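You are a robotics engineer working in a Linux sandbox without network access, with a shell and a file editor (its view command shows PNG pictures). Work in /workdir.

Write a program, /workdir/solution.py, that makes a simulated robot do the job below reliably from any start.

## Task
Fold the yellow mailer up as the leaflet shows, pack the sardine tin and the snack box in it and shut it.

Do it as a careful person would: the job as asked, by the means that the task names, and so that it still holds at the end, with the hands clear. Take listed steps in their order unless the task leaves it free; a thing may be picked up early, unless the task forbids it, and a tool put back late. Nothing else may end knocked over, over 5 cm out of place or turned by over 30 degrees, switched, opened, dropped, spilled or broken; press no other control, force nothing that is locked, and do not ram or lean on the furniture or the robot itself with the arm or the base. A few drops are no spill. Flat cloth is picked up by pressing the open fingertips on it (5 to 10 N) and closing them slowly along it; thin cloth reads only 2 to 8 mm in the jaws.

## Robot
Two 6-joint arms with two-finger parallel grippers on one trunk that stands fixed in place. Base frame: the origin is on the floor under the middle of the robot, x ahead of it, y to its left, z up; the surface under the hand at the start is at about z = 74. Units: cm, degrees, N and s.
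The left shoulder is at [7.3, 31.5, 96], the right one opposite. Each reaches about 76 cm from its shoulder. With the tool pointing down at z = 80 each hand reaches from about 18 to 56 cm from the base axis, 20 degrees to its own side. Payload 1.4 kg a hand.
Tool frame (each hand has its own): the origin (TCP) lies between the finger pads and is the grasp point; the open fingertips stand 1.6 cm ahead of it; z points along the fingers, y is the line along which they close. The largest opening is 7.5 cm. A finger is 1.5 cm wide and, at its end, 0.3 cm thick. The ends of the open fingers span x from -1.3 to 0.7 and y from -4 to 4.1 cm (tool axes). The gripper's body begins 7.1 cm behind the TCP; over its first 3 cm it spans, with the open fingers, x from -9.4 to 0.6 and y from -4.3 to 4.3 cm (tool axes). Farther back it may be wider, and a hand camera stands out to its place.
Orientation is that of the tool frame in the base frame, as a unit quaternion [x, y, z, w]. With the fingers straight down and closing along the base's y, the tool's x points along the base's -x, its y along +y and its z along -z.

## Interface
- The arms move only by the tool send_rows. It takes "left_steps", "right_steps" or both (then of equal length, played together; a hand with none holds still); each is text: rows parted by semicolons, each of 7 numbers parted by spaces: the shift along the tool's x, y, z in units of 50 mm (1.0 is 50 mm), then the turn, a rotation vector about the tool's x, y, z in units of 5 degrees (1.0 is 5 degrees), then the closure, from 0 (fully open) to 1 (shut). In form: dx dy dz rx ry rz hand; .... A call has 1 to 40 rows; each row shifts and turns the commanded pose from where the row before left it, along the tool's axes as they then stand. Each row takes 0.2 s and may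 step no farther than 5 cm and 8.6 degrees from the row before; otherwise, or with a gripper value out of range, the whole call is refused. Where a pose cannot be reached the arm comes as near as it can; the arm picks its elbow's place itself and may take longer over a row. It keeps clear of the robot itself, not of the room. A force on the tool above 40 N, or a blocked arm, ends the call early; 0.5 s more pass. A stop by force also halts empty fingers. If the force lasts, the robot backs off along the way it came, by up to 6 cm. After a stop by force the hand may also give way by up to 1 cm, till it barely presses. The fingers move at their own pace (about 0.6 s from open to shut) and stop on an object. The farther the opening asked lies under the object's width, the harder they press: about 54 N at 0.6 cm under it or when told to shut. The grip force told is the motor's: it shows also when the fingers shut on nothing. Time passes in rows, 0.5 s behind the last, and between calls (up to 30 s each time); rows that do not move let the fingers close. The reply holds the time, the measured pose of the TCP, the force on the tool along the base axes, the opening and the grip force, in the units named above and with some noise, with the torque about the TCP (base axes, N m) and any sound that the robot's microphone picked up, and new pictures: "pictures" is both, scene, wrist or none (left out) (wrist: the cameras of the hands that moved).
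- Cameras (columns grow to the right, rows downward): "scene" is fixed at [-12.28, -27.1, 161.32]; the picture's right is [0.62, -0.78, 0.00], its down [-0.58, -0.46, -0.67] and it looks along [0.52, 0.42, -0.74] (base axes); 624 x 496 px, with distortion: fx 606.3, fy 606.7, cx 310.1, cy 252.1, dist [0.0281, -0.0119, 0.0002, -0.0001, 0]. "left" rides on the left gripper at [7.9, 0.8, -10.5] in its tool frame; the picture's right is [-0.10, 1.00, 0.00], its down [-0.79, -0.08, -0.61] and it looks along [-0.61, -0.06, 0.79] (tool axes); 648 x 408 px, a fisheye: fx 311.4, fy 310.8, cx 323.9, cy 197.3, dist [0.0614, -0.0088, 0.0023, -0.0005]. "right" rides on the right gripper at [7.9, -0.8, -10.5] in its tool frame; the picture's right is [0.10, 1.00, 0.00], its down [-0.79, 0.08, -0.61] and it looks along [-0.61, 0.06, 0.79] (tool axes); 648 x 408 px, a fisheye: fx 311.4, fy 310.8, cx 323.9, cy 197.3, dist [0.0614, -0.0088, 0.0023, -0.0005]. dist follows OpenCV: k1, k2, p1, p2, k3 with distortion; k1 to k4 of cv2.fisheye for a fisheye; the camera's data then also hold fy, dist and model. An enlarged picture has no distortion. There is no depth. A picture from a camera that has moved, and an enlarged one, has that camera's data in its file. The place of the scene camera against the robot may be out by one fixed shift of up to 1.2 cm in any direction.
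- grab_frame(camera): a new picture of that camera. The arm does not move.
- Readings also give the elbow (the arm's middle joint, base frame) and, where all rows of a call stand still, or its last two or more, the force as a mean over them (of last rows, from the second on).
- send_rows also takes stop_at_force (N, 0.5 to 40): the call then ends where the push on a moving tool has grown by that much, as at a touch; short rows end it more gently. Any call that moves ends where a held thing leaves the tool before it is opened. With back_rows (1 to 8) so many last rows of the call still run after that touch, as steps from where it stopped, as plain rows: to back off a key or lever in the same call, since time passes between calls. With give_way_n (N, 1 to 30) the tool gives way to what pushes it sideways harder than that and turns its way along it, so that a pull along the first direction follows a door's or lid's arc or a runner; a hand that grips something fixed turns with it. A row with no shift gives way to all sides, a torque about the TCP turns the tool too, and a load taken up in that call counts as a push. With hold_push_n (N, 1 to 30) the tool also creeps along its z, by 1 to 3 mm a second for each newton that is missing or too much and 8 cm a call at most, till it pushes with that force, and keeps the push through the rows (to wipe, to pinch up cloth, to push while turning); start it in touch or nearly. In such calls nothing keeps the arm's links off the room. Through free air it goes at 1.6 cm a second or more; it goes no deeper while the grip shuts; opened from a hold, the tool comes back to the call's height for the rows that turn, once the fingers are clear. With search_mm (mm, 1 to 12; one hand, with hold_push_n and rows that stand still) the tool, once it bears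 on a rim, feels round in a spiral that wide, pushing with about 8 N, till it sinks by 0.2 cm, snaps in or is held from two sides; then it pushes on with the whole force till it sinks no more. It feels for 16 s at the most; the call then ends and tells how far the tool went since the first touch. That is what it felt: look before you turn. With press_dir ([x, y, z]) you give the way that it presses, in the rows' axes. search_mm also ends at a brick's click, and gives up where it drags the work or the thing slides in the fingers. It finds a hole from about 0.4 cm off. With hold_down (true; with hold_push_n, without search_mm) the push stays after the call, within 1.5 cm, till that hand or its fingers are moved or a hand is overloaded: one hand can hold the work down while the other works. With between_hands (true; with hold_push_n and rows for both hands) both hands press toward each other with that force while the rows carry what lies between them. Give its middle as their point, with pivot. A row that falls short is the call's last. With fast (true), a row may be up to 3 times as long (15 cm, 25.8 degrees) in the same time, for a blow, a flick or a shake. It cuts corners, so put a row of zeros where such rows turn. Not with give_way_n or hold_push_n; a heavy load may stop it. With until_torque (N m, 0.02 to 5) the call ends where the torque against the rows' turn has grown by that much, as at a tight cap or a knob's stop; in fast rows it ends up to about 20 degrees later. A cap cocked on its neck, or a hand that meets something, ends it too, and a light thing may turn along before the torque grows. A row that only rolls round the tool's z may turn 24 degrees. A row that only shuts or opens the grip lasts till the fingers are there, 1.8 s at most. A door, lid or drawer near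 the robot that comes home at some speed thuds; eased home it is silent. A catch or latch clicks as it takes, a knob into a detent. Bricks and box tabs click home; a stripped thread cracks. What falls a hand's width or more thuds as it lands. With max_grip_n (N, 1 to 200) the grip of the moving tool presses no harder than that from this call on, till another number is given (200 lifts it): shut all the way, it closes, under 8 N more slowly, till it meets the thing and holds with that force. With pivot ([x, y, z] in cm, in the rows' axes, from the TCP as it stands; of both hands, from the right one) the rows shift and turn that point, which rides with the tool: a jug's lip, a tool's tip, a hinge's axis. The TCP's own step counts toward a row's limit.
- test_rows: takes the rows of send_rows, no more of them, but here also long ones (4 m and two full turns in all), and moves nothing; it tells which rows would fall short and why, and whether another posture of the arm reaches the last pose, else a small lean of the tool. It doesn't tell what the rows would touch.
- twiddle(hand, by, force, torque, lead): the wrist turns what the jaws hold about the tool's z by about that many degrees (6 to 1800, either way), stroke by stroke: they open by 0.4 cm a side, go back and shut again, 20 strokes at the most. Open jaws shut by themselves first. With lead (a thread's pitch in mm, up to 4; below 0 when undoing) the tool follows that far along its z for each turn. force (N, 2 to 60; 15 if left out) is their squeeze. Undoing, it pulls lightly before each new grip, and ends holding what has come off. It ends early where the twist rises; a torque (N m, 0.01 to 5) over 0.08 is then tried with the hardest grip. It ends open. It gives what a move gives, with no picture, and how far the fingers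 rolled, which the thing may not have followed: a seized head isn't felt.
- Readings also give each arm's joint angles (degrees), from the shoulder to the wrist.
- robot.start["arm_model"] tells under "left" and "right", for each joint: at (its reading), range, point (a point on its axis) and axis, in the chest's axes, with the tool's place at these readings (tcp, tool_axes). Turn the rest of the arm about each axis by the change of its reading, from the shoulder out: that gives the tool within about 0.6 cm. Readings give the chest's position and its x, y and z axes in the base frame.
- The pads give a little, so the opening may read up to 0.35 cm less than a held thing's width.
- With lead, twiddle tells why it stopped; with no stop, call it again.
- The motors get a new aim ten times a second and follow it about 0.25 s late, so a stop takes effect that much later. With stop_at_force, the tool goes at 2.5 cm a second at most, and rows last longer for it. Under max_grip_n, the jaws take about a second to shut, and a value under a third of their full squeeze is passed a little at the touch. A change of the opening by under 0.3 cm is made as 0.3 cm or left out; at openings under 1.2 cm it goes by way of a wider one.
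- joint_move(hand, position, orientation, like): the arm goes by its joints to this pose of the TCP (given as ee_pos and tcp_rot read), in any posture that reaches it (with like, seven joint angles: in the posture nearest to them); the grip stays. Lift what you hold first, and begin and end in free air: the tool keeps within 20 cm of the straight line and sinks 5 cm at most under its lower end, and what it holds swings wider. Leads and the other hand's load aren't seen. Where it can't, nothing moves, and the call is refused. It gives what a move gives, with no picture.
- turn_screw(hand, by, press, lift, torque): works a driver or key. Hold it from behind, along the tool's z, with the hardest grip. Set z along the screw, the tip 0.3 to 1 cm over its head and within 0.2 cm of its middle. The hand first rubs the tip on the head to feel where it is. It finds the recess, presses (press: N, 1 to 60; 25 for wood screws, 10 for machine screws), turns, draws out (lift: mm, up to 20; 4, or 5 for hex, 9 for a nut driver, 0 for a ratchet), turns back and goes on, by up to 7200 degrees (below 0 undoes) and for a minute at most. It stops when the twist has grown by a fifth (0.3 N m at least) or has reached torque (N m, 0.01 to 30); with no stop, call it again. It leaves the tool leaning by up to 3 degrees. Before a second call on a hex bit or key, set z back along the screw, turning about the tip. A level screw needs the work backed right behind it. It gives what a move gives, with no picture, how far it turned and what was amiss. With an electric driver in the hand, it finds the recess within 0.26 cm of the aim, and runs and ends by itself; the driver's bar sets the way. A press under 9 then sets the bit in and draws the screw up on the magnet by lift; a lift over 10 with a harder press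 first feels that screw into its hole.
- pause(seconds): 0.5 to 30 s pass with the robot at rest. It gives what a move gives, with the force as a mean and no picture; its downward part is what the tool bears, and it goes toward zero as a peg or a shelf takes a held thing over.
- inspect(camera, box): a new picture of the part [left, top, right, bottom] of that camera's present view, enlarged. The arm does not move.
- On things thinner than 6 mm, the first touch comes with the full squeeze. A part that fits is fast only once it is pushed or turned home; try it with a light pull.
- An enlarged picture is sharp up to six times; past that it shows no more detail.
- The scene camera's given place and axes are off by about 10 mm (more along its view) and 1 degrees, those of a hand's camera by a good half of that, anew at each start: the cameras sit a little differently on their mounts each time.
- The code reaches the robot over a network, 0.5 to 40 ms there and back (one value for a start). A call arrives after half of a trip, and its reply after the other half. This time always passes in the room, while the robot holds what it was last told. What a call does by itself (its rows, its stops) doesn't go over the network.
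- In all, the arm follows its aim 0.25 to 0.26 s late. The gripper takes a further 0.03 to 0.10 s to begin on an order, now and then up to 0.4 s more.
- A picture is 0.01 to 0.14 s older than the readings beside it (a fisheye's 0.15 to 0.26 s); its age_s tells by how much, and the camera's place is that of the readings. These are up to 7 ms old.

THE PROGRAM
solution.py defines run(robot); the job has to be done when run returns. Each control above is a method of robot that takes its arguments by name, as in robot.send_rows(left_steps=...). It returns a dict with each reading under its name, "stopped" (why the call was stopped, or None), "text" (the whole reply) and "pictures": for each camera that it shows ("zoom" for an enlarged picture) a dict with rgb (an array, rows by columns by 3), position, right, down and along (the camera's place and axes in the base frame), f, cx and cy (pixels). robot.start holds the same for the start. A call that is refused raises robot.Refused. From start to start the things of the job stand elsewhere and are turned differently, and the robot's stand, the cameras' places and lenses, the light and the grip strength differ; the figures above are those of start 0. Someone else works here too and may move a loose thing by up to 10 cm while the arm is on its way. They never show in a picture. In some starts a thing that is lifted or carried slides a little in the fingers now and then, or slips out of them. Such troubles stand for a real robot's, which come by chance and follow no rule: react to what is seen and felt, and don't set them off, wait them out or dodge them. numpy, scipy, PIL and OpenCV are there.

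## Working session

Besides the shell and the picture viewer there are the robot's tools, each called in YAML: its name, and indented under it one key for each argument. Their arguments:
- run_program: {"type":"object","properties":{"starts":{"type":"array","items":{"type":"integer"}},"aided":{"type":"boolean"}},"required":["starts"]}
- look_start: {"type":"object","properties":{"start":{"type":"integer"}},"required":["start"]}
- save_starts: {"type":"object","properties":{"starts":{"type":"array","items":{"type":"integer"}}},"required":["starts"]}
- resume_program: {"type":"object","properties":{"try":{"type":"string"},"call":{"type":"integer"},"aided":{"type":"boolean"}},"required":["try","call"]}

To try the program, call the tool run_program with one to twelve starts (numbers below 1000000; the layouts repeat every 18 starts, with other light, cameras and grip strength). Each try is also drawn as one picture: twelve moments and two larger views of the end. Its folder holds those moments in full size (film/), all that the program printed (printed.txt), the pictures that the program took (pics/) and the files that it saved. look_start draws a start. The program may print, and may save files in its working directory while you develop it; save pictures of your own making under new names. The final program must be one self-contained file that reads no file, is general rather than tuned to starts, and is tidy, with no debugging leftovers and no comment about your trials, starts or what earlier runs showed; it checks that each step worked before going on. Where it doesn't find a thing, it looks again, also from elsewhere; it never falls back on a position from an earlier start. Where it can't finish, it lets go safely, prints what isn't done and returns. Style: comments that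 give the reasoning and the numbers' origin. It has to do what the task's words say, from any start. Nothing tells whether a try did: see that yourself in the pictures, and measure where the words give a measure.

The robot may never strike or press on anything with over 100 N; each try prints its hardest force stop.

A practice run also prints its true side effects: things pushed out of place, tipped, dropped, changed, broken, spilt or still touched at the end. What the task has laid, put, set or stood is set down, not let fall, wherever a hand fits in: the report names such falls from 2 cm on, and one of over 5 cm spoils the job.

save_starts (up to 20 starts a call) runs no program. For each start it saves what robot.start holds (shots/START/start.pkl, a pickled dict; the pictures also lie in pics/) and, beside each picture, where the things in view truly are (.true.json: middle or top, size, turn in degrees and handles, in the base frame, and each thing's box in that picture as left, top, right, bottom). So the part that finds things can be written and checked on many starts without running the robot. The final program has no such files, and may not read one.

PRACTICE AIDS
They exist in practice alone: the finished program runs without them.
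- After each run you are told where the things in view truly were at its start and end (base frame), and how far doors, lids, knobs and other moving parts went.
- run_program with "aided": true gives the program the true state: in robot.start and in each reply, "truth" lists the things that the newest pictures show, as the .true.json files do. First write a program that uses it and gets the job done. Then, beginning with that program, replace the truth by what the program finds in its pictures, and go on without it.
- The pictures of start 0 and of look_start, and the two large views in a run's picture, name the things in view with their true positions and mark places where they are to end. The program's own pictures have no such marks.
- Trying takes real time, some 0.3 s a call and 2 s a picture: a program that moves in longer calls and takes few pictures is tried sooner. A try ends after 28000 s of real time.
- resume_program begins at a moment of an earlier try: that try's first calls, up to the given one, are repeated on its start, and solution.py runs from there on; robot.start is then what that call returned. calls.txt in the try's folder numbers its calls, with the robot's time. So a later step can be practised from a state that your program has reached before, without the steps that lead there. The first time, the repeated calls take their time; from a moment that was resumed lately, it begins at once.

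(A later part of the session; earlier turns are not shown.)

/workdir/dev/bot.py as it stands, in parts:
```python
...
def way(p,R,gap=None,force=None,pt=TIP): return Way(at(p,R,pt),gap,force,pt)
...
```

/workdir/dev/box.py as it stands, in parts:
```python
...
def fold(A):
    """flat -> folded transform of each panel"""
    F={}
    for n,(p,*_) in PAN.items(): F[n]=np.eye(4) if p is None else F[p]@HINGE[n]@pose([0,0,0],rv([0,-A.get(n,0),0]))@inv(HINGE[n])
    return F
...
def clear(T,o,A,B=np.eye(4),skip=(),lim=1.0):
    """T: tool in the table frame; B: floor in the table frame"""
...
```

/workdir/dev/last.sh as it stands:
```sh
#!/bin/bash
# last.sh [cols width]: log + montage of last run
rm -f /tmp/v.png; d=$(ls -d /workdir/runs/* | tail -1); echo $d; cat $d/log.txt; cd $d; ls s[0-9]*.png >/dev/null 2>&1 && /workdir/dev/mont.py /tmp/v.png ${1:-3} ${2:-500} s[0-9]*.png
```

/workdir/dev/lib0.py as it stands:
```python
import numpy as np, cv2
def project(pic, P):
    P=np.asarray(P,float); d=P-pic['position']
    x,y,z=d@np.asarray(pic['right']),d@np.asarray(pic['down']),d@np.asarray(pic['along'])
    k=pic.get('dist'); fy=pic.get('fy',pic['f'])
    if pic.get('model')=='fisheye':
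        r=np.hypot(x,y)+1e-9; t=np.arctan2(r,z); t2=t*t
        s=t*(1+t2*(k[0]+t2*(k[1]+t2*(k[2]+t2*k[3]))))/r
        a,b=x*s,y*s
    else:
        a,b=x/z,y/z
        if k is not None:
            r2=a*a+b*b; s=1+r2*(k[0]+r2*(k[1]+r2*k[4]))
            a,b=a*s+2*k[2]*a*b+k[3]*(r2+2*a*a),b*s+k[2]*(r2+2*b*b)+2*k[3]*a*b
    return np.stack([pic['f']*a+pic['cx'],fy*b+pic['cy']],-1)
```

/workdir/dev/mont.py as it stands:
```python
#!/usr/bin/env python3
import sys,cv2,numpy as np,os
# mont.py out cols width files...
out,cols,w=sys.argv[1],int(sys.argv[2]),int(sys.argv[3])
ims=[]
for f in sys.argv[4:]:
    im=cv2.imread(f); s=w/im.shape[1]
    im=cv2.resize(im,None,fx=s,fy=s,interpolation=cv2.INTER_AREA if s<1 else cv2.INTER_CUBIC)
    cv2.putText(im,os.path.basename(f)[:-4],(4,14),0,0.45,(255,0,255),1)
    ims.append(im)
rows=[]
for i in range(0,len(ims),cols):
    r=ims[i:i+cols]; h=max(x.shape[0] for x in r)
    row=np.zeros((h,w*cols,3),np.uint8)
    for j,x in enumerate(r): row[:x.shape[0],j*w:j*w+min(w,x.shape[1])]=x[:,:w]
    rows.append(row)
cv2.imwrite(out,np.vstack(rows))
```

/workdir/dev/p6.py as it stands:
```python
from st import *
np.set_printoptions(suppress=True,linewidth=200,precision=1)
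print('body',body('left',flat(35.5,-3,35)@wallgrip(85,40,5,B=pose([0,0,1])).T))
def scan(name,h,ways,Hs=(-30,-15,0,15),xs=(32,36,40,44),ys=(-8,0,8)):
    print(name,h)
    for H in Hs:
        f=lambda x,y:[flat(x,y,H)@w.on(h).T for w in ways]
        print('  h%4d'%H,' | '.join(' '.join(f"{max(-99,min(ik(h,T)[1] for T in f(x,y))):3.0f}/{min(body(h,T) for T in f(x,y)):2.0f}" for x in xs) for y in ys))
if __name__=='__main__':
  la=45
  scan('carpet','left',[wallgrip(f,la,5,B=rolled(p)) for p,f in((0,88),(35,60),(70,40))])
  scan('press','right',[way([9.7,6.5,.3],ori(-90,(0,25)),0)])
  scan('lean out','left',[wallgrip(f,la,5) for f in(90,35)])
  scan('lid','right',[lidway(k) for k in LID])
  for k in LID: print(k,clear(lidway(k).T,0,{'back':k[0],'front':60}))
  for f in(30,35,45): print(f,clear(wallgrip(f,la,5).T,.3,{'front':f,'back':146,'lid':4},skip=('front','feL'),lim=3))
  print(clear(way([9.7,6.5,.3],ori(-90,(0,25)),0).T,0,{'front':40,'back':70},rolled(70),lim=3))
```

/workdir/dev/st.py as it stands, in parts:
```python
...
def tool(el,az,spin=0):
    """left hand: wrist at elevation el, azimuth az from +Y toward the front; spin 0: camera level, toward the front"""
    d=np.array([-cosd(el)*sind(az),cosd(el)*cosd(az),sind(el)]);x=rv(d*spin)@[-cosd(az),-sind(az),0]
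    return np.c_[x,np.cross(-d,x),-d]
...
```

resume_program:
  try: "047_start15"
  call: 217
  aided: true

```text
start 15: the program ran to its end; ended at 394 s after 8 calls; force stops 0; side effects: mailer right side is still touched; mailer right inner is still touched; picture: runs/048_start15/film.png
truly, at the start (base frame, cm): yellow mailer middle [41.2, 0.2, 74.1], turned -81.0 degrees; sardine tin middle [54.1, 31.5, 75.0], turned -29.0 degrees; yellow mailer inside top [41.6, 0.2, 74.3], turned -81.0 degrees; snack box middle [59.5, -28.3, 75.0], turned 142.0 degrees; saltine stack middle [50.2, 48.2, 78.3], turned -83.0 degrees; tomato paste can middle [50.2, 57.0, 78.3], turned -83.0 degrees; saltine stack middle [59.0, 57.0, 78.3], turned -97.0 degrees; salsa jar middle [59.0, 48.2, 78.0], turned -97.0 degrees; drying sachet pack middle [54.2, -51.0, 79.2], turned -83.0 degrees; storage caddy middle [56.2, 74.5, 77.0], turned -90.0 degrees; yellow mailer left inner wall middle [38.1, 20.4, 74.1], turned to 0.0 degrees (shut 90.0, open 0.0); tomato paste can middle [67.8, 48.2, 78.3], turned -97.0 degrees; salsa jar middle [67.8, 57.0, 78.0], turned -83.0 degrees; yellow mailer right inner wall middle [44.4, -20.0, 74.1], turned to 0.0 degrees (shut 90.0, open 0.0); yellow mailer left wall top middle [38.6, 17.0, 74.1], turned to 0.0 degrees (shut 90.0, open 0.0); yellow mailer right front ear middle [34.1, -13.8, 74.1], turned to -0.0 degrees (shut 90.0, open 0.0)
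truly, at the end (base frame, cm): yellow mailer middle [40.4, -0.5, 74.3], turned -90.0 degrees; sardine tin middle [47.6, 25.5, 75.0], turned -32.0 degrees; yellow mailer inside top [40.8, -0.5, 74.4], turned -90.0 degrees; snack box middle [49.8, -24.4, 75.0], turned 108.0 degrees; yellow mailer right outer wall middle [40.4, -10.8, 77.5], turned to 90.0 degrees (shut 90.0, open 0.0); yellow mailer right inner wall middle [40.4, -10.1, 77.5], turned to 88.6 degrees (shut 90.0, open 0.0); yellow mailer left wall top middle [40.3, 9.6, 80.5], turned to 89.9 degrees (shut 90.0, open 0.0); yellow mailer right wall top middle [40.3, -10.4, 80.6], turned to 91.9 degrees (shut 90.0, open 0.0); yellow mailer right front ear middle [36.9, -10.5, 77.4], turned to 89.6 degrees (shut 90.0, open 0.0); yellow mailer left inner wall middle [40.3, 9.2, 77.4], turned to 89.5 degrees (shut 90.0, open 0.0); yellow mailer left outer wall middle [40.3, 9.9, 77.4], turned to 89.5 degrees (shut 90.0, open 0.0); yellow mailer left front ear middle [36.8, 9.5, 77.3], turned to 89.5 degrees (shut 90.0, open 0.0); yellow mailer left lid wing middle [46.6, 11.2, 86.6], turned to 0.1 degrees (shut 90.0, open 0.0); yellow mailer left back ear middle [43.8, 9.6, 77.3], turned to 89.5 degrees (shut 90.0, open 0.0); yellow mailer right lid wing middle [46.7, -11.9, 86.8], turned to 1.3 degrees (shut 90.0, open 0.0); yellow mailer back wall middle [46.6, -0.4, 77.5], turned to 88.6 degrees (shut 90.0, open 0.0)
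truly, parts that move: yellow mailer left inner wall turns from 90 (shut) to 0 (open) degrees: 0 at the start, 0 to 109.7 on the way, 89.5 at the end; yellow mailer right inner wall turns from 90 (shut) to 0 (open) degrees: 0 at the start, 0 to 88.6 on the way, 88.6 at the end; yellow mailer left wall top turns from 90 (shut) to 0 (open) degrees: 0 at the start, -0.1 to 98.6 on the way, 89.9 at the end; yellow mailer right front ear turns from 90 (shut) to 0 (open) degrees: -0 at the start, -0 to 89.8 on the way, 89.6 at the end; yellow mailer right outer wall turns from 90 (shut) to 0 (open) degrees: 90 at the start, 89.6 to 90.3 on the way, 90 at the end; yellow mailer right wall top turns from 90 (shut) to 0 (open) degrees: 92.4 at the start, 91.9 to 92.4 on the way, 91.9 at the end; yellow mailer right lid wing turns from 90 (shut) to 0 (open) degrees: 1.3 at the start, 1.3 to 1.3 on the way, 1.3 at the end; yellow mailer back wall turns from 90 (shut) to 0 (open) degrees: 88 at the start, 87 to 88.6 on the way, 88.6 at the end
```

```bash
cd /workdir; dev/last.sh 2 600 | sed 's/RBE=90 RFE=90//' | cut -c1-330 | grep -v fix
```

```text
/workdir/runs/048_start15
#218 ease t380 L(2.48,9.58,1.67) F(-1,-0,4) o0.9 | BW=87 LBE=90 LFE=90 LIW=109 LOW=90 LWT=71 RFE=90 RIW=88 RWING=1 ROW=90 RWT=92 M=[40.7, -0.8, 74.4],0,t1 
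12.3
#219 press5 t382 L(-3.94,9.74,7.39) F(-2,1,13) o0.9 | BW=87 LBE=90 LFE=90 LIW=105 LOW=90 LWT=75 RFE=90 RIW=88 RWING=1 ROW=90 RWT=92 M=[40.7, -0.8, 74.4],0,t1 
12.4
#220 press12 t385 L(-3.86,9.63,7.26) F(-3,2,20) o0.9 | BW=88 LBE=90 LFE=90 LIW=99 LOW=90 LWT=81 RFE=90 RIW=88 RWING=1 ROW=90 RWT=92 M=[40.6, -0.8, 74.3],0,t1  heard: click, click
12.4
#221 press20 t388 L(-4.01,9.70,6.95) F(-2,0,26) o0.9 | BW=88 LBE=90 LFE=90 LIW=94 LOW=90 LWT=87 RFE=90 RIW=88 RWING=1 ROW=90 RWT=92 M=[40.6, -0.8, 74.3],0,t1 
13.0
#222 press28 t390 L(-4.09,9.70,6.53) F(0,-1,30) o0.93 | BW=88 LBE=90 LFE=90 LIW=90 LOW=90 LWT=90 RFE=90 RIW=88 RWING=1 ROW=90 RWT=92 M=[40.6, -0.8, 74.3],0,t1 
12.9
#223 up t392 L(2.51,9.91,1.61) F(-0,0,2) o0.9 | BW=89 LBE=90 LFE=90 LIW=90 LOW=90 LWT=90 RFE=90 RIW=89 RWING=1 ROW=90 RWT=92 M=[40.4, -0.5, 74.3],0,t1 
#224 off t394 L(0.19,9.98,9.07) F(2,1,-3) o3.01 | BW=89 LBE=90 LFE=90 LIW=90 LOW=90 LWT=90 RFE=90 RIW=89 RWING=1 ROW=90 RWT=92 M=[40.4, -0.5, 74.3],0,t1 
SAVED j 224
```

```bash
cd /workdir/dev
cat >> st.py <<'E'
def front_finger(R,gap): return [.1,-np.sign(R[0,1])*gap/2,1.6]
def onwing(ep,u,off,r=5.2,L=0): return app(fold({'back':88.5,'lid':L,'wingL':ep})['wingL'],[12.44+r,9.21+u,-off])
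WING=[(0,8,1.6,5),(0,3.9,1.6,5),(30,4,.3,6),(60,4,.3,6.5),(90,4,.4,6.5),(120,4,.2,5.6),(145,4,.1,3.8)]
def wingway(k,el=18):
    R=tool(el,0,-90);return way(onwing(*k[:3]),R,k[3],pt=front_finger(R,k[3]))
def wingpinch(gap=0): return way([6.3,5.2,11.6],tool(18,0,-90),gap)
E
cat > p9.py <<'E'
from p6 import *
W={'back':88.5,'front':90,**{n+s:90 for n in('fe','be','out','top','in') for s in'LR'}}
for k in WING: w=wingway(k);print(k,app(w.T,w.pt).round(1),clear(w.T,k[3],dict(W,wingL=k[0]),lim=1.5))
k=dict(Hs=(-10,0,10),xs=(35,38,41),ys=(-4,0,4))
scan('wing','left',[wingway(k) for k in WING]+[wingpinch()],**k)
E
python3 p9.py
```

```text
body 15.949760237694093
(0, 8, 1.6, 5) [ 8.2 17.2 11.6] {}
(0, 3.9, 1.6, 5) [ 8.2 13.1 11.6] {'wingL': '0.9@-h3x-3'}
(30, 4, 0.3, 6) [ 4.8 12.9 11.7] {'wingL': '0.0@-h0x-0'}
(60, 4, 0.3, 6.5) [ 3.2 11.6 11.7] {'wingL': '0.0@-h0x-0'}
(90, 4, 0.4, 6.5) [ 2.5  9.8 11.7] {'wingL': '0.2@-h0x-0'}
(120, 4, 0.2, 5.6) [ 2.8  7.5 11.7] {'wingL': '0.1@-h0x-0'}
(145, 4, 0.1, 3.8) [ 4.   6.1 11.7] {'lid': '1.0@+h5x-5', 'tuck': '1.0@+h5x-6', 'wingL': '0.0@-h0x-0'}
wing left
  h -10   9/38   4/41 -14/44 |  -4/38 -12/41 -25/44 | -15/38 -30/41 -33/44
  h   0  16/36  16/39  16/42 |  14/36  15/39  15/42 |  -2/36  -0/39   1/42
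  h  10  18/33  18/36  18/39 |  16/33  16/36  16/39 |  15/33  16/36  16/39
```

```bash
cd /workdir; ls dev; cat dev/core.py
```

```text
__pycache__
bot.py
box.py
cal_1.pkl
cal_15.pkl
calib1.py
calib2.py
core.py
exp.py
fitk.py
kin.py
last.sh
lib0.py
mont.py
p1.py
p2.py
p3.py
p4.py
p5.py
p6.py
p7.py
p8.py
p9.py
st.py
st_a.pkl
st_b.pkl
st_c.pkl
st_d.pkl
st_e.pkl
st_f.pkl
st_f2.pkl
st_f3.pkl
st_g.pkl
st_h.pkl
st_i.pkl
st_j.pkl
top.py
true_pose.npy
vis.py
import numpy as np, cv2, pickle, os, json
from scipy.spatial.transform import Rotation as Rot
from lib0 import project
TABLE=74.0
def rv(v): return Rot.from_rotvec(np.radians(np.asarray(v,float))).as_matrix()
def pose(p,R=np.eye(3)):
    T=np.eye(4);T[:3,:3]=R;T[:3,3]=p;return T
def flat(x,y,a,z=TABLE): return pose([x,y,z],rv([0,0,a]))
def inv(T): return np.linalg.inv(T)
def app(T,P): return np.asarray(P,float)@T[:3,:3].T+T[:3,3]
DOWN=np.diag([-1.,1,-1])
def ori(yaw,lean=(0,0)):
    """yaw: direction of the finger's sloping back; lean: the hand's top leans toward (x,y) by so many degrees"""
    return rv([-lean[1],lean[0],0])@rv([0,0,yaw])@DOWN
TIP=np.array([0.1,0,1.6])
def at(p,R,pt=TIP): return pose(np.asarray(p,float)-R@np.asarray(pt,float),R)
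def ik(side,T):
    R=T[:3,:3];W=T[:3,3]-16.64*R[:,2]-4.44*R[:,0]-[6,30 if side=='left' else -30,96]
    az=np.arctan2(W[1],W[0]);e=np.array([np.cos(az),np.sin(az),0]);n=np.array([-e[1],e[0],0])
    z=R[:,2];sd=np.arcsin(np.clip(z@n,-1,1));pit=np.arctan2(z@e,z[2])%(2*np.pi)
    r=W@e-2-7.4*np.sin(pit);h=W[2]-7.4*np.cos(pit);d=np.hypot(r,h)
    c=(d*d-26.4**2-25.22**2)/(2*26.4*25.22)
    el=np.arccos(np.clip(c,-1,1));sh=np.arctan2(r,h)-np.arctan2(25.22*np.sin(el),26.4+25.22*np.cos(el))
    x0=e*np.cos(pit)-np.array([0,0,1])*np.sin(pit);y0=np.cross(z,x0)
    ro=np.arctan2(R[:,0]@y0,R[:,0]@x0)
    q=np.degrees([az,sh,el,pit-sh-el,sd,ro]);q[2]+=13.76;q[3]-=13.76
    m=min(88-abs(q[3]),88-abs(q[4]),118-abs(q[5]),175-q[2],118-q[1],q[1]+88,(51.6-d)*10)
    return q,m
class Bot:
    def __init__(s,robot):
        s.r=robot;s.last=robot.start;s.f=open('log.txt','w');s.M=np.eye(4);s.K=None;s.pt={'left':TIP,'right':TIP};s.dq=False;s.n=0;s.truth={};s.rec=[]
        s.cmd={h:s.meas(h) for h in('left','right')}
        s.grip={h:float(np.clip(1-s.last[h+'_opening']/7.5,0,1)) for h in s.cmd}
        s.note(robot.start);s.scene=robot.start['pictures'].get('scene')
    def log(s,*a): print(*a,file=s.f,flush=True)
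    def meas(s,h): return pose(s.last[h+'_ee_pos'],Rot.from_quat(s.last[h+'_tcp_rot']).as_matrix())
    def note(s,r):
        s.now={t['name'].replace('yellow mailer ',''):t for t in r.get('truth',[])};s.truth.update(s.now)
    def angles(s):
        ab=lambda n:''.join(w[0] for w in n.split()).upper() if 'wing' not in n else n[0].upper()+'WING'
        o=' '.join(f"{ab(n)}={t['now']:.0f}" for n,t in sorted(s.now.items()) if 'now' in t and abs(t['now'])>0.7)
        t=s.now.get('yellow mailer')
        return o+(f" M={t['centre']},{t['yaw']+90:.0f},t{t['tilt']}" if t else '')
    def show(s,tag,hands=('left','right')):
        o=''
        for h in hands:
            p=app(s.where(h),s.pt[h]);F=s.M[:3,:3].T@s.last[h+'_force']
            o+=f" {h[0].upper()}({p[0]:.2f},{p[1]:.2f},{p[2]:.2f}) F({F[0]:.0f},{F[1]:.0f},{F[2]:.0f}) o{s.last[h+'_opening']}"
            if s.dq: o+=' dq'+str((ik(h,s.cmd[h])[0]-ik(h,s.meas(h))[0]).round(1))
        x=[l for l in s.last['text'].split('\n') if not l.startswith(('time','left_','right_','chest','left joints','right joints','stops so far','stopped in'))]
        s.log(f"#{s.n} {tag} t{s.last['time']:.0f}{o} | {s.angles()}",s.last['stopped'] or '',*x)
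    def call(s,name,**k):
        r=getattr(s.r,name)(**k);s.n+=1;s.note(r)
        if 'left_ee_pos' in r: s.last=r
        return r
    def go(s,left=None,right=None,step=3.0,turn=7.0,tag='',gl=None,gr=None,still=0,**kw):
        """left/right: pose, (pose, opening) or a list of these in the frame s.M; equal lengths played together"""
        W={h:(w if isinstance(w,list) else [w]) for h,w in(('left',left),('right',right)) if w is not None}
        W={h:[(s.rd(h,x[0]),1-x[1]/7.5) if isinstance(x,tuple) else (s.rd(h,x),None) for x in w] for h,w in W.items()}
        for h,g in(('left',gl),('right',gr)):
            if g is not None: s.grip[h]=g;W.setdefault(h,[(s.cmd[h],None)])
        N=max(len(w) for w in W.values());rows={h:[] for h in W};cur={h:s.cmd[h] for h in W}
        for i in range(N):
            tg={h:w[min(i,len(w)-1)] for h,w in W.items()}
            d={h:(tg[h][0][:3,3]-cur[h][:3,3],Rot.from_matrix(cur[h][:3,:3].T@tg[h][0][:3,:3]).as_rotvec(degrees=True)) for h in W}
            n=max(1,*[int(np.ceil(max(np.linalg.norm(a)/step,np.linalg.norm(b)/turn)-1e-6)) for a,b in d.values()])
            for h in W:
                q,m=ik(h,tg[h][0])
                if m<0.5: raise Exception(f'LIMIT {h} {tag} {q.round()} {m:.0f}')
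                R=cur[h][:3,:3];g0=s.grip[h];g1=g0 if tg[h][1] is None else float(np.clip(tg[h][1],0,1))
                for k in range(n):
                    rows[h].append(' '.join(f'{v:.5f}' for v in[*(R.T@d[h][0]/n/5),*(d[h][1]/n/5),g0+(g1-g0)*(k+1)/n]));R=R@rv(d[h][1]/n)
                cur[h]=tg[h][0];s.grip[h]=g1
        for h in W: rows[h]+=[f'0 0 0 0 0 0 {s.grip[h]:.5f}']*still
        n=len(next(iter(rows.values())))
        for i in range(0,n,40):
            k=dict(kw)
            if i+40<n: k.pop('pictures',None)
            r=s.call('send_rows',**{h+'_steps':';'.join(v[i:i+40]) for h,v in rows.items()},**k)
            bad=r['stopped'] or 'hand out of reach' in r['text']
            if bad: break
        for h in W: s.cmd[h]=s.meas(h) if bad else cur[h]
        if not bad:
            for h in W: s.rec.append((h,tag,s.cmd[h],s.meas(h),s.last[h+'_force'],s.last[h+'_moment']))
            pickle.dump(s.rec,open('rec.pkl','wb'))
        s.show(tag,tuple(W));return r
    def settle(s,h,T,o=None,tag='',**kw):
        s.go(**{h:T if o is None else (T,o)},tag=tag,**kw)
        D=inv(s.where(h))@T
        if np.linalg.norm(app(D,TIP)-TIP)>.1 or np.degrees(Rot.from_matrix(D[:3,:3]).magnitude())>.7: s.cmd[h]=s.meas(h);s.go(**{h:T},tag='fix')
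    def box(s):
        t=s.truth['yellow mailer'];s.M=flat(*t['centre'][:2],t['yaw']+90)
    def rd(s,h,T): return s.K[h].read(s.M@T) if s.K else s.M@T
    def test(s,left=None,right=None):
        k={}
        for h,T in(('left',left),('right',right)):
            if T is None: continue
            T=s.K[h].read(s.M@T) if s.K else s.M@T;D=inv(s.cmd[h])@T
            k[h+'_steps']=' '.join(f'{v:.4f}' for v in[*D[:3,3]/5,*Rot.from_matrix(D[:3,:3]).as_rotvec(degrees=True)/5,s.grip[h]])
        try: return s.r.test_rows(**k)
        except s.r.Refused as e: return {'text':'REFUSED '+str(e)}
    def jm(s,h,T,tag='jm'):
        T=s.K[h].read(s.M@T) if s.K else s.M@T
        s.call('joint_move',hand=h,position=list(T[:3,3]),orientation=list(Rot.from_matrix(T[:3,:3]).as_quat()));s.cmd[h]=T;s.show(tag,(h,))
    def here(s,h): return inv(s.M)@(s.K[h].true(s.cmd[h]) if s.K else s.cmd[h])
    def where(s,h): return inv(s.M)@(s.K[h].true(s.meas(h)) if s.K else s.meas(h))
    def loadcal(s,n):
        from kin import Kin
        s.K={}
        for h,(X,x) in pickle.load(open(f'/workdir/dev/cal_{n}.pkl','rb')).items(): s.K[h]=Kin(h,X);s.K[h].x=x
    def save(s,name): pickle.dump((s.cmd,s.grip,s.M,s.n,s.scene),open(f'/workdir/dev/st_{name}.pkl','wb'));s.log('SAVED',name,s.n)
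    def load(s,name): s.cmd,s.grip,s.M,s.n,s.scene=pickle.load(open(f'/workdir/dev/st_{name}.pkl','rb'))
    def up(s,h,d): return pose([0,0,d])@s.here(h)
    def snap(s,name,c=(0,0,3),half=22):
        p=s.scene
        u=project(p,app(s.M,c));k=half*p['f']/np.linalg.norm(app(s.M,c)-p['position'])
        box=[max(0,u[0]-k),max(0,u[1]-k*.8),min(624,u[0]+k),min(496,u[1]+k*.8)]
        r=s.call('inspect',camera='scene',box=[int(b) for b in box]);cv2.imwrite(f's{s.n:03d}_{name}.png',r['pictures']['zoom']['rgb'][:,:,::-1]);return r
    def zoom(s,h,name,box):
        r=s.call('inspect',camera=h,box=box);cv2.imwrite(f's{s.n:03d}_{name}.png',r['pictures']['zoom']['rgb'][:,:,::-1]);return r
    def cam(s,h,name):
        r=s.call('grab_frame',camera=h);p=r['pictures'][h];cv2.imwrite(f's{s.n:03d}_{name}.png',p['rgb'][:,:,::-1])
        pickle.dump((p,s.meas(h) if h!='scene' else None,{k:v for k,v in s.last.items() if k!='pictures'}),open(f's{s.n:03d}_{name}.pkl','wb'));return p
def truepose(robot):
    P=np.load('/workdir/dev/true_pose.npy');t=[t for t in robot.start['truth'] if t['name']=='yellow mailer'][0]
    i=np.argmin(np.linalg.norm(P[:,:2]-t['centre'][:2],axis=1));return flat(P[i,0],P[i,1],np.degrees(P[i,2]))

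S=np.diag([1.,-1,1,1])
def mir(T,h): return T if h=='left' else S@T@S
```

```bash
cd /workdir; cat dev/bot.py; cat dev/box.py; cat dev/last.sh
```

```text
from box import *
from kin import Kin,chain,grav,SAG
GIVE=np.degrees(1/np.array([80,80,80,10,10,10.]))
FLEX=np.array([0,.09,.08,.83,1.5,.7])
SIDE={'left':1,'right':-1};OTHER={'left':'right','right':'left'}
def angle(A,B): return np.degrees(Rot.from_matrix(A[:3,:3].T@B[:3,:3]).magnitude())
class Way:
    def __init__(s,T,gap=None,force=None,pt=TIP,torque=None): s.T,s.gap,s.force,s.pt,s.torque=T,gap,force,np.array(pt,float),torque
    def on(s,h):
        if h=='left': return s
        m=np.array([1,-1,1]);return Way(S@s.T@S,s.gap,None if s.force is None else m*s.force,m*s.pt,None if s.torque is None else -m*s.torque)
def way(p,R,gap=None,force=None,pt=TIP): return Way(at(p,R,pt),gap,force,pt)
class Rig(Bot):
    def command(s,h,w):
        T=s.K[h].read(s.M@w.T)
        if w.force is None: return T
        q=ik(h,T)[0];T0,ax=chain(h,q);p=app(T0,w.pt);F=s.M[:3,:3]@w.force
        tau=np.array([a@np.cross(p-o,F)/100 for o,a in ax])
        if w.torque is not None: tau+=np.array([a@s.M[:3,:3]@w.torque for o,a in ax])
        return chain(h,q+(GIVE+FLEX)*tau)[0]@inv(T0)@T
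    def where(s,h):
        T=s.meas(h);q=ik(h,T)[0];dq=ik(h,s.cmd[h])[0]-q;dq[:3]=0
        return inv(s.M)@s.K[h].fk(q-dq*FLEX/GIVE,grav(h,q),s.K[h].x)
    def move(s,h,ways,mirror=True,**k): return s.both({h:ways},mirror,**k)
    def both(s,W,mirror=True,**k):
        a={}
        for h,ws in W.items():
            ws=[(w.on(h) if mirror else w) for w in(ws if isinstance(ws,list) else [ws])];s.pt[h]=ws[-1].pt
            a[h]=[s.command(h,w) if w.gap is None else (s.command(h,w),w.gap) for w in ws]
        return s.go(**a,**k)
    def rd(s,h,T): return T
    def place(s,h,ways,tol=.1,mirror=True,**k):
        s.move(h,ways,mirror,still=2,**k);w=ways[-1] if isinstance(ways,list) else ways;v=w.on(h) if mirror else w
        for i in range(2):
            T=s.where(h)
            if np.linalg.norm(app(T,v.pt)-app(v.T,v.pt))<tol and angle(T,v.T)<.8: break
            C=s.command(h,v);s.cmd[h]=s.meas(h)@pose([0,0,0]);s.go(**{h:C},tag='fix');
    def at(s,h): return mir(s.where(h),h)
    def lift(s,h,d,gap=None,**k):
        T=s.at(h);return s.move(h,[Way(pose([0,0,z])@T,gap) for z in(.3,d)],**k)
    def jaw(s,h,gap,**k): return s.go(**{'g'+h[0]:1-gap/7.5},**k)
from core import *
# name: parent, hinge point, outward direction, outline (flat mailer frame)
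def _both(h): return h+[(x,-y) for x,y in h[::-1] if y]
PAN={'floor':(None,(0,0),(1,0),_both([(-6.15,10.32),(6.15,10.32)])),
 'front':('floor',(-6.15,0),(-1,0),_both([(-11.31,0),(-11.45,.55),(-11.85,.95),(-12.4,1.1),(-12.4,10.03),(-6.15,10.03)])),
 'back':('floor',(6.15,0),(1,0),_both([(6.15,10.03),(12.44,10.03)])),
 'lid':('back',(12.44,0),(1,0),_both([(12.44,9.23),(24.36,9.23)])),
 'tuck':('lid',(24.36,0),(1,0),_both([(24.36,8.76),(28.0,8.75),(28.75,8.57),(29.49,8.09),(29.93,7.4),(30.12,6.65)]))}
for s,c in((1,'L'),(-1,'R')):
    for n,p,y,o in(('fe','front',10.,[(-12.19,10),(-11.96,13.25),(-10.6,15.71),(-6.85,15.71),(-6.47,15.35),(-6.47,10)]),
      ('be','back',10.,[(6.47,10),(6.47,15.35),(6.85,15.71),(10.66,15.71),(12.04,13.25),(12.25,10)]),
      ('out','floor',10.32,[(-6.3,10.32),(-6.3,16.63),(6.3,16.63),(6.3,10.32)]),
      ('top','out'+c,16.63,[(-5.87,16.63),(-5.87,17.31),(5.87,17.31),(5.87,16.63)]),
      ('in','top'+c,17.31,[(-5.87,17.31),(-5.57,23.37),(5.57,23.37),(5.87,17.31)]),
      ('wing','lid',9.21,[(12.7,9.21),(12.9,10.15),(13.29,11.03),(13.99,11.91),(15.04,12.86),(16.49,13.85),(17.8,14.59),(21.88,14.59),(23.74,9.21)])):
        PAN[n+c]=(p,({'fe':-6.15,'be':6.15,'wing':12.44}.get(n,0),s*y),(0,s),[(a,s*b) for a,b in o])
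HINGE={n:pose([*h,.15],rv([0,0,np.degrees(np.arctan2(d[1],d[0]))])) for n,(p,h,d,o) in PAN.items()}
def fold(A):
    """flat -> folded transform of each panel"""
    F={}
    for n,(p,*_) in PAN.items(): F[n]=np.eye(4) if p is None else F[p]@HINGE[n]@pose([0,0,0],rv([0,-A.get(n,0),0]))@inv(HINGE[n])
    return F
def handpts(o,d=.45):
    P=[]
    for h in np.arange(0,8.7,d):
        xb=np.interp(h,[0,2.7,4.3,5.4,6.3,8.6],[-.45,-2.6,-4.6,-6.5,-9.3,-9.4]);t=np.interp(h,[0,3,6.5,8.5],[.25,.7,2.4,2.4])
        for x in np.linspace(xb,.7,int((.7-xb)/d)+2):
            for s in(1,-1):
                P+=[(x,s*o/2,1.6-h,s),(x,s*(o/2+t),1.6-h,s)]
    for x in np.arange(-9.4,.7,d*1.5):
        for y in np.arange(-4.3,4.4,d*1.5): P+=[(x,y,1.6-8.6,0),(x,y,1.6-10.3,0)]
    for h in np.arange(10.3,22,1):
        for a in np.arange(0,6.28,.35): P.append((-4.44+3.1*np.cos(a),3.1*np.sin(a),1.6-h,0))
    for t in np.linspace(0,1,10): P+=[(t*8,y,1.6-11-t*3,2) for y in(-.6,.6)]
    for x in(7,8.4,9.8):
        for y in(-1.6,0,1.6):
            for h in(11.9,13.4,15): P.append((x,y,1.6-h,2))
    return np.array(P)
def pandist(n,Q):
    o=np.array(PAN[n][3],float);a=o;e=np.roll(o,-1,0)-o;d=Q[:,None,:2]-a
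    t=np.clip((d*e).sum(2)/((e*e).sum(1)+1e-9),0,1);D=np.linalg.norm(d-t[...,None]*e,axis=2).min(1)
    cr=((a[:,1]>Q[:,None,1])!=(a[:,1]+e[:,1]>Q[:,None,1]))&(d[...,0]<e[:,0]*d[...,1]/np.where(e[:,1]==0,1e-9,e[:,1]))
    D[cr.sum(1)%2==1]=0
    return np.hypot(D,np.maximum(np.abs(Q[:,2]-.15)-.15,0))
def clear(T,o,A,B=np.eye(4),skip=(),lim=1.0):
    """T: tool in the table frame; B: floor in the table frame"""
    H=handpts(o);P=app(T,H[:,:3]);F=fold(A);out={}
    def note(n,d):
        i=d.argmin()
        if d[i]<lim: out[n]=f"{d[i]:.1f}@{'bc+-'[[0,2,1,-1].index(H[i,3])]}h{1.6-H[i,2]:.0f}x{H[i,0]:.0f}"
    note('table',P[:,2])
    for n in PAN:
        Q=app(inv(B@F[n]),P);d=pandist(n,Q)
        if n in skip: d[np.abs(H[:,3])==1]=9
        note(n,d)
    return out
def draw(items,eye=(-50,-40,45),look=(0,0,6),f=620,size=(400,330)):
    eye=np.array(eye,float);z=np.array(look)-eye;z/=np.linalg.norm(z);x=np.cross(z,[0,0,1]);x/=np.linalg.norm(x)
    c=dict(position=eye,along=z,right=x,down=np.cross(z,x),f=f,cx=size[0]/2,cy=size[1]/2);im=np.full((size[1],size[0],3),235,np.uint8);L=[]
    for it in items:
        if isinstance(it[0],dict):
            F=fold(it[0]);B=it[1] if len(it)>1 else np.eye(4)
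            for n in PAN: P=app(B@F[n],[(*p,.15) for p in PAN[n][3]]);L.append((np.linalg.norm(P.mean(0)-eye)+(20 if P[:,2].max()<.5 else 0),P,1))
        else:
            for p in app(it[0],handpts(it[1],.6)[:,:3]): L.append((np.linalg.norm(p-eye),p,0))
    for d,P,k in sorted(L,key=lambda t:-t[0]):
        u=project(c,P).round().astype(np.int32)
        if k: cv2.fillPoly(im,[u],(60,200,240));cv2.polylines(im,[u],True,(0,70,110),1,cv2.LINE_AA)
        else: cv2.circle(im,tuple(map(int,u)),1,(60,60,60),-1)
    return im
def grasp(tip,dirn,cam,pt=TIP):
    """tool with its tip at `tip`, wrist in direction dirn, camera side toward cam"""
    z=-np.array(dirn,float);z/=np.linalg.norm(z);x=np.array(cam,float)-z*(z@cam);x/=np.linalg.norm(x)
    return at(tip,np.c_[x,np.cross(z,x),z],pt)
def body(side,T):
    """least x of the hand and wrist below z=97 (the trunk stands at x<15)"""
    from kin import chain
    q,m=ik(side,T);_,ax=chain(side,q);P=np.r_[app(T,handpts(4,1.5)[:,:3]),[ax[4][0]-[3.5,0,3.5],ax[3][0]-[3.5,0,3.5]]]
    P=P[(P[:,2]<95)&(np.abs(P[:,1])<34)];return P[:,0].min() if len(P) else 99
sind=lambda a:np.sin(np.radians(a));cosd=lambda a:np.cos(np.radians(a))
#!/bin/bash
# last.sh [cols width]: log + montage of last run
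rm -f /tmp/v.png; d=$(ls -d /workdir/runs/* | tail -1); echo $d; cat $d/log.txt; cd $d; ls s[0-9]*.png >/dev/null 2>&1 && /workdir/dev/mont.py /tmp/v.png ${1:-3} ${2:-500} s[0-9]*.png
```

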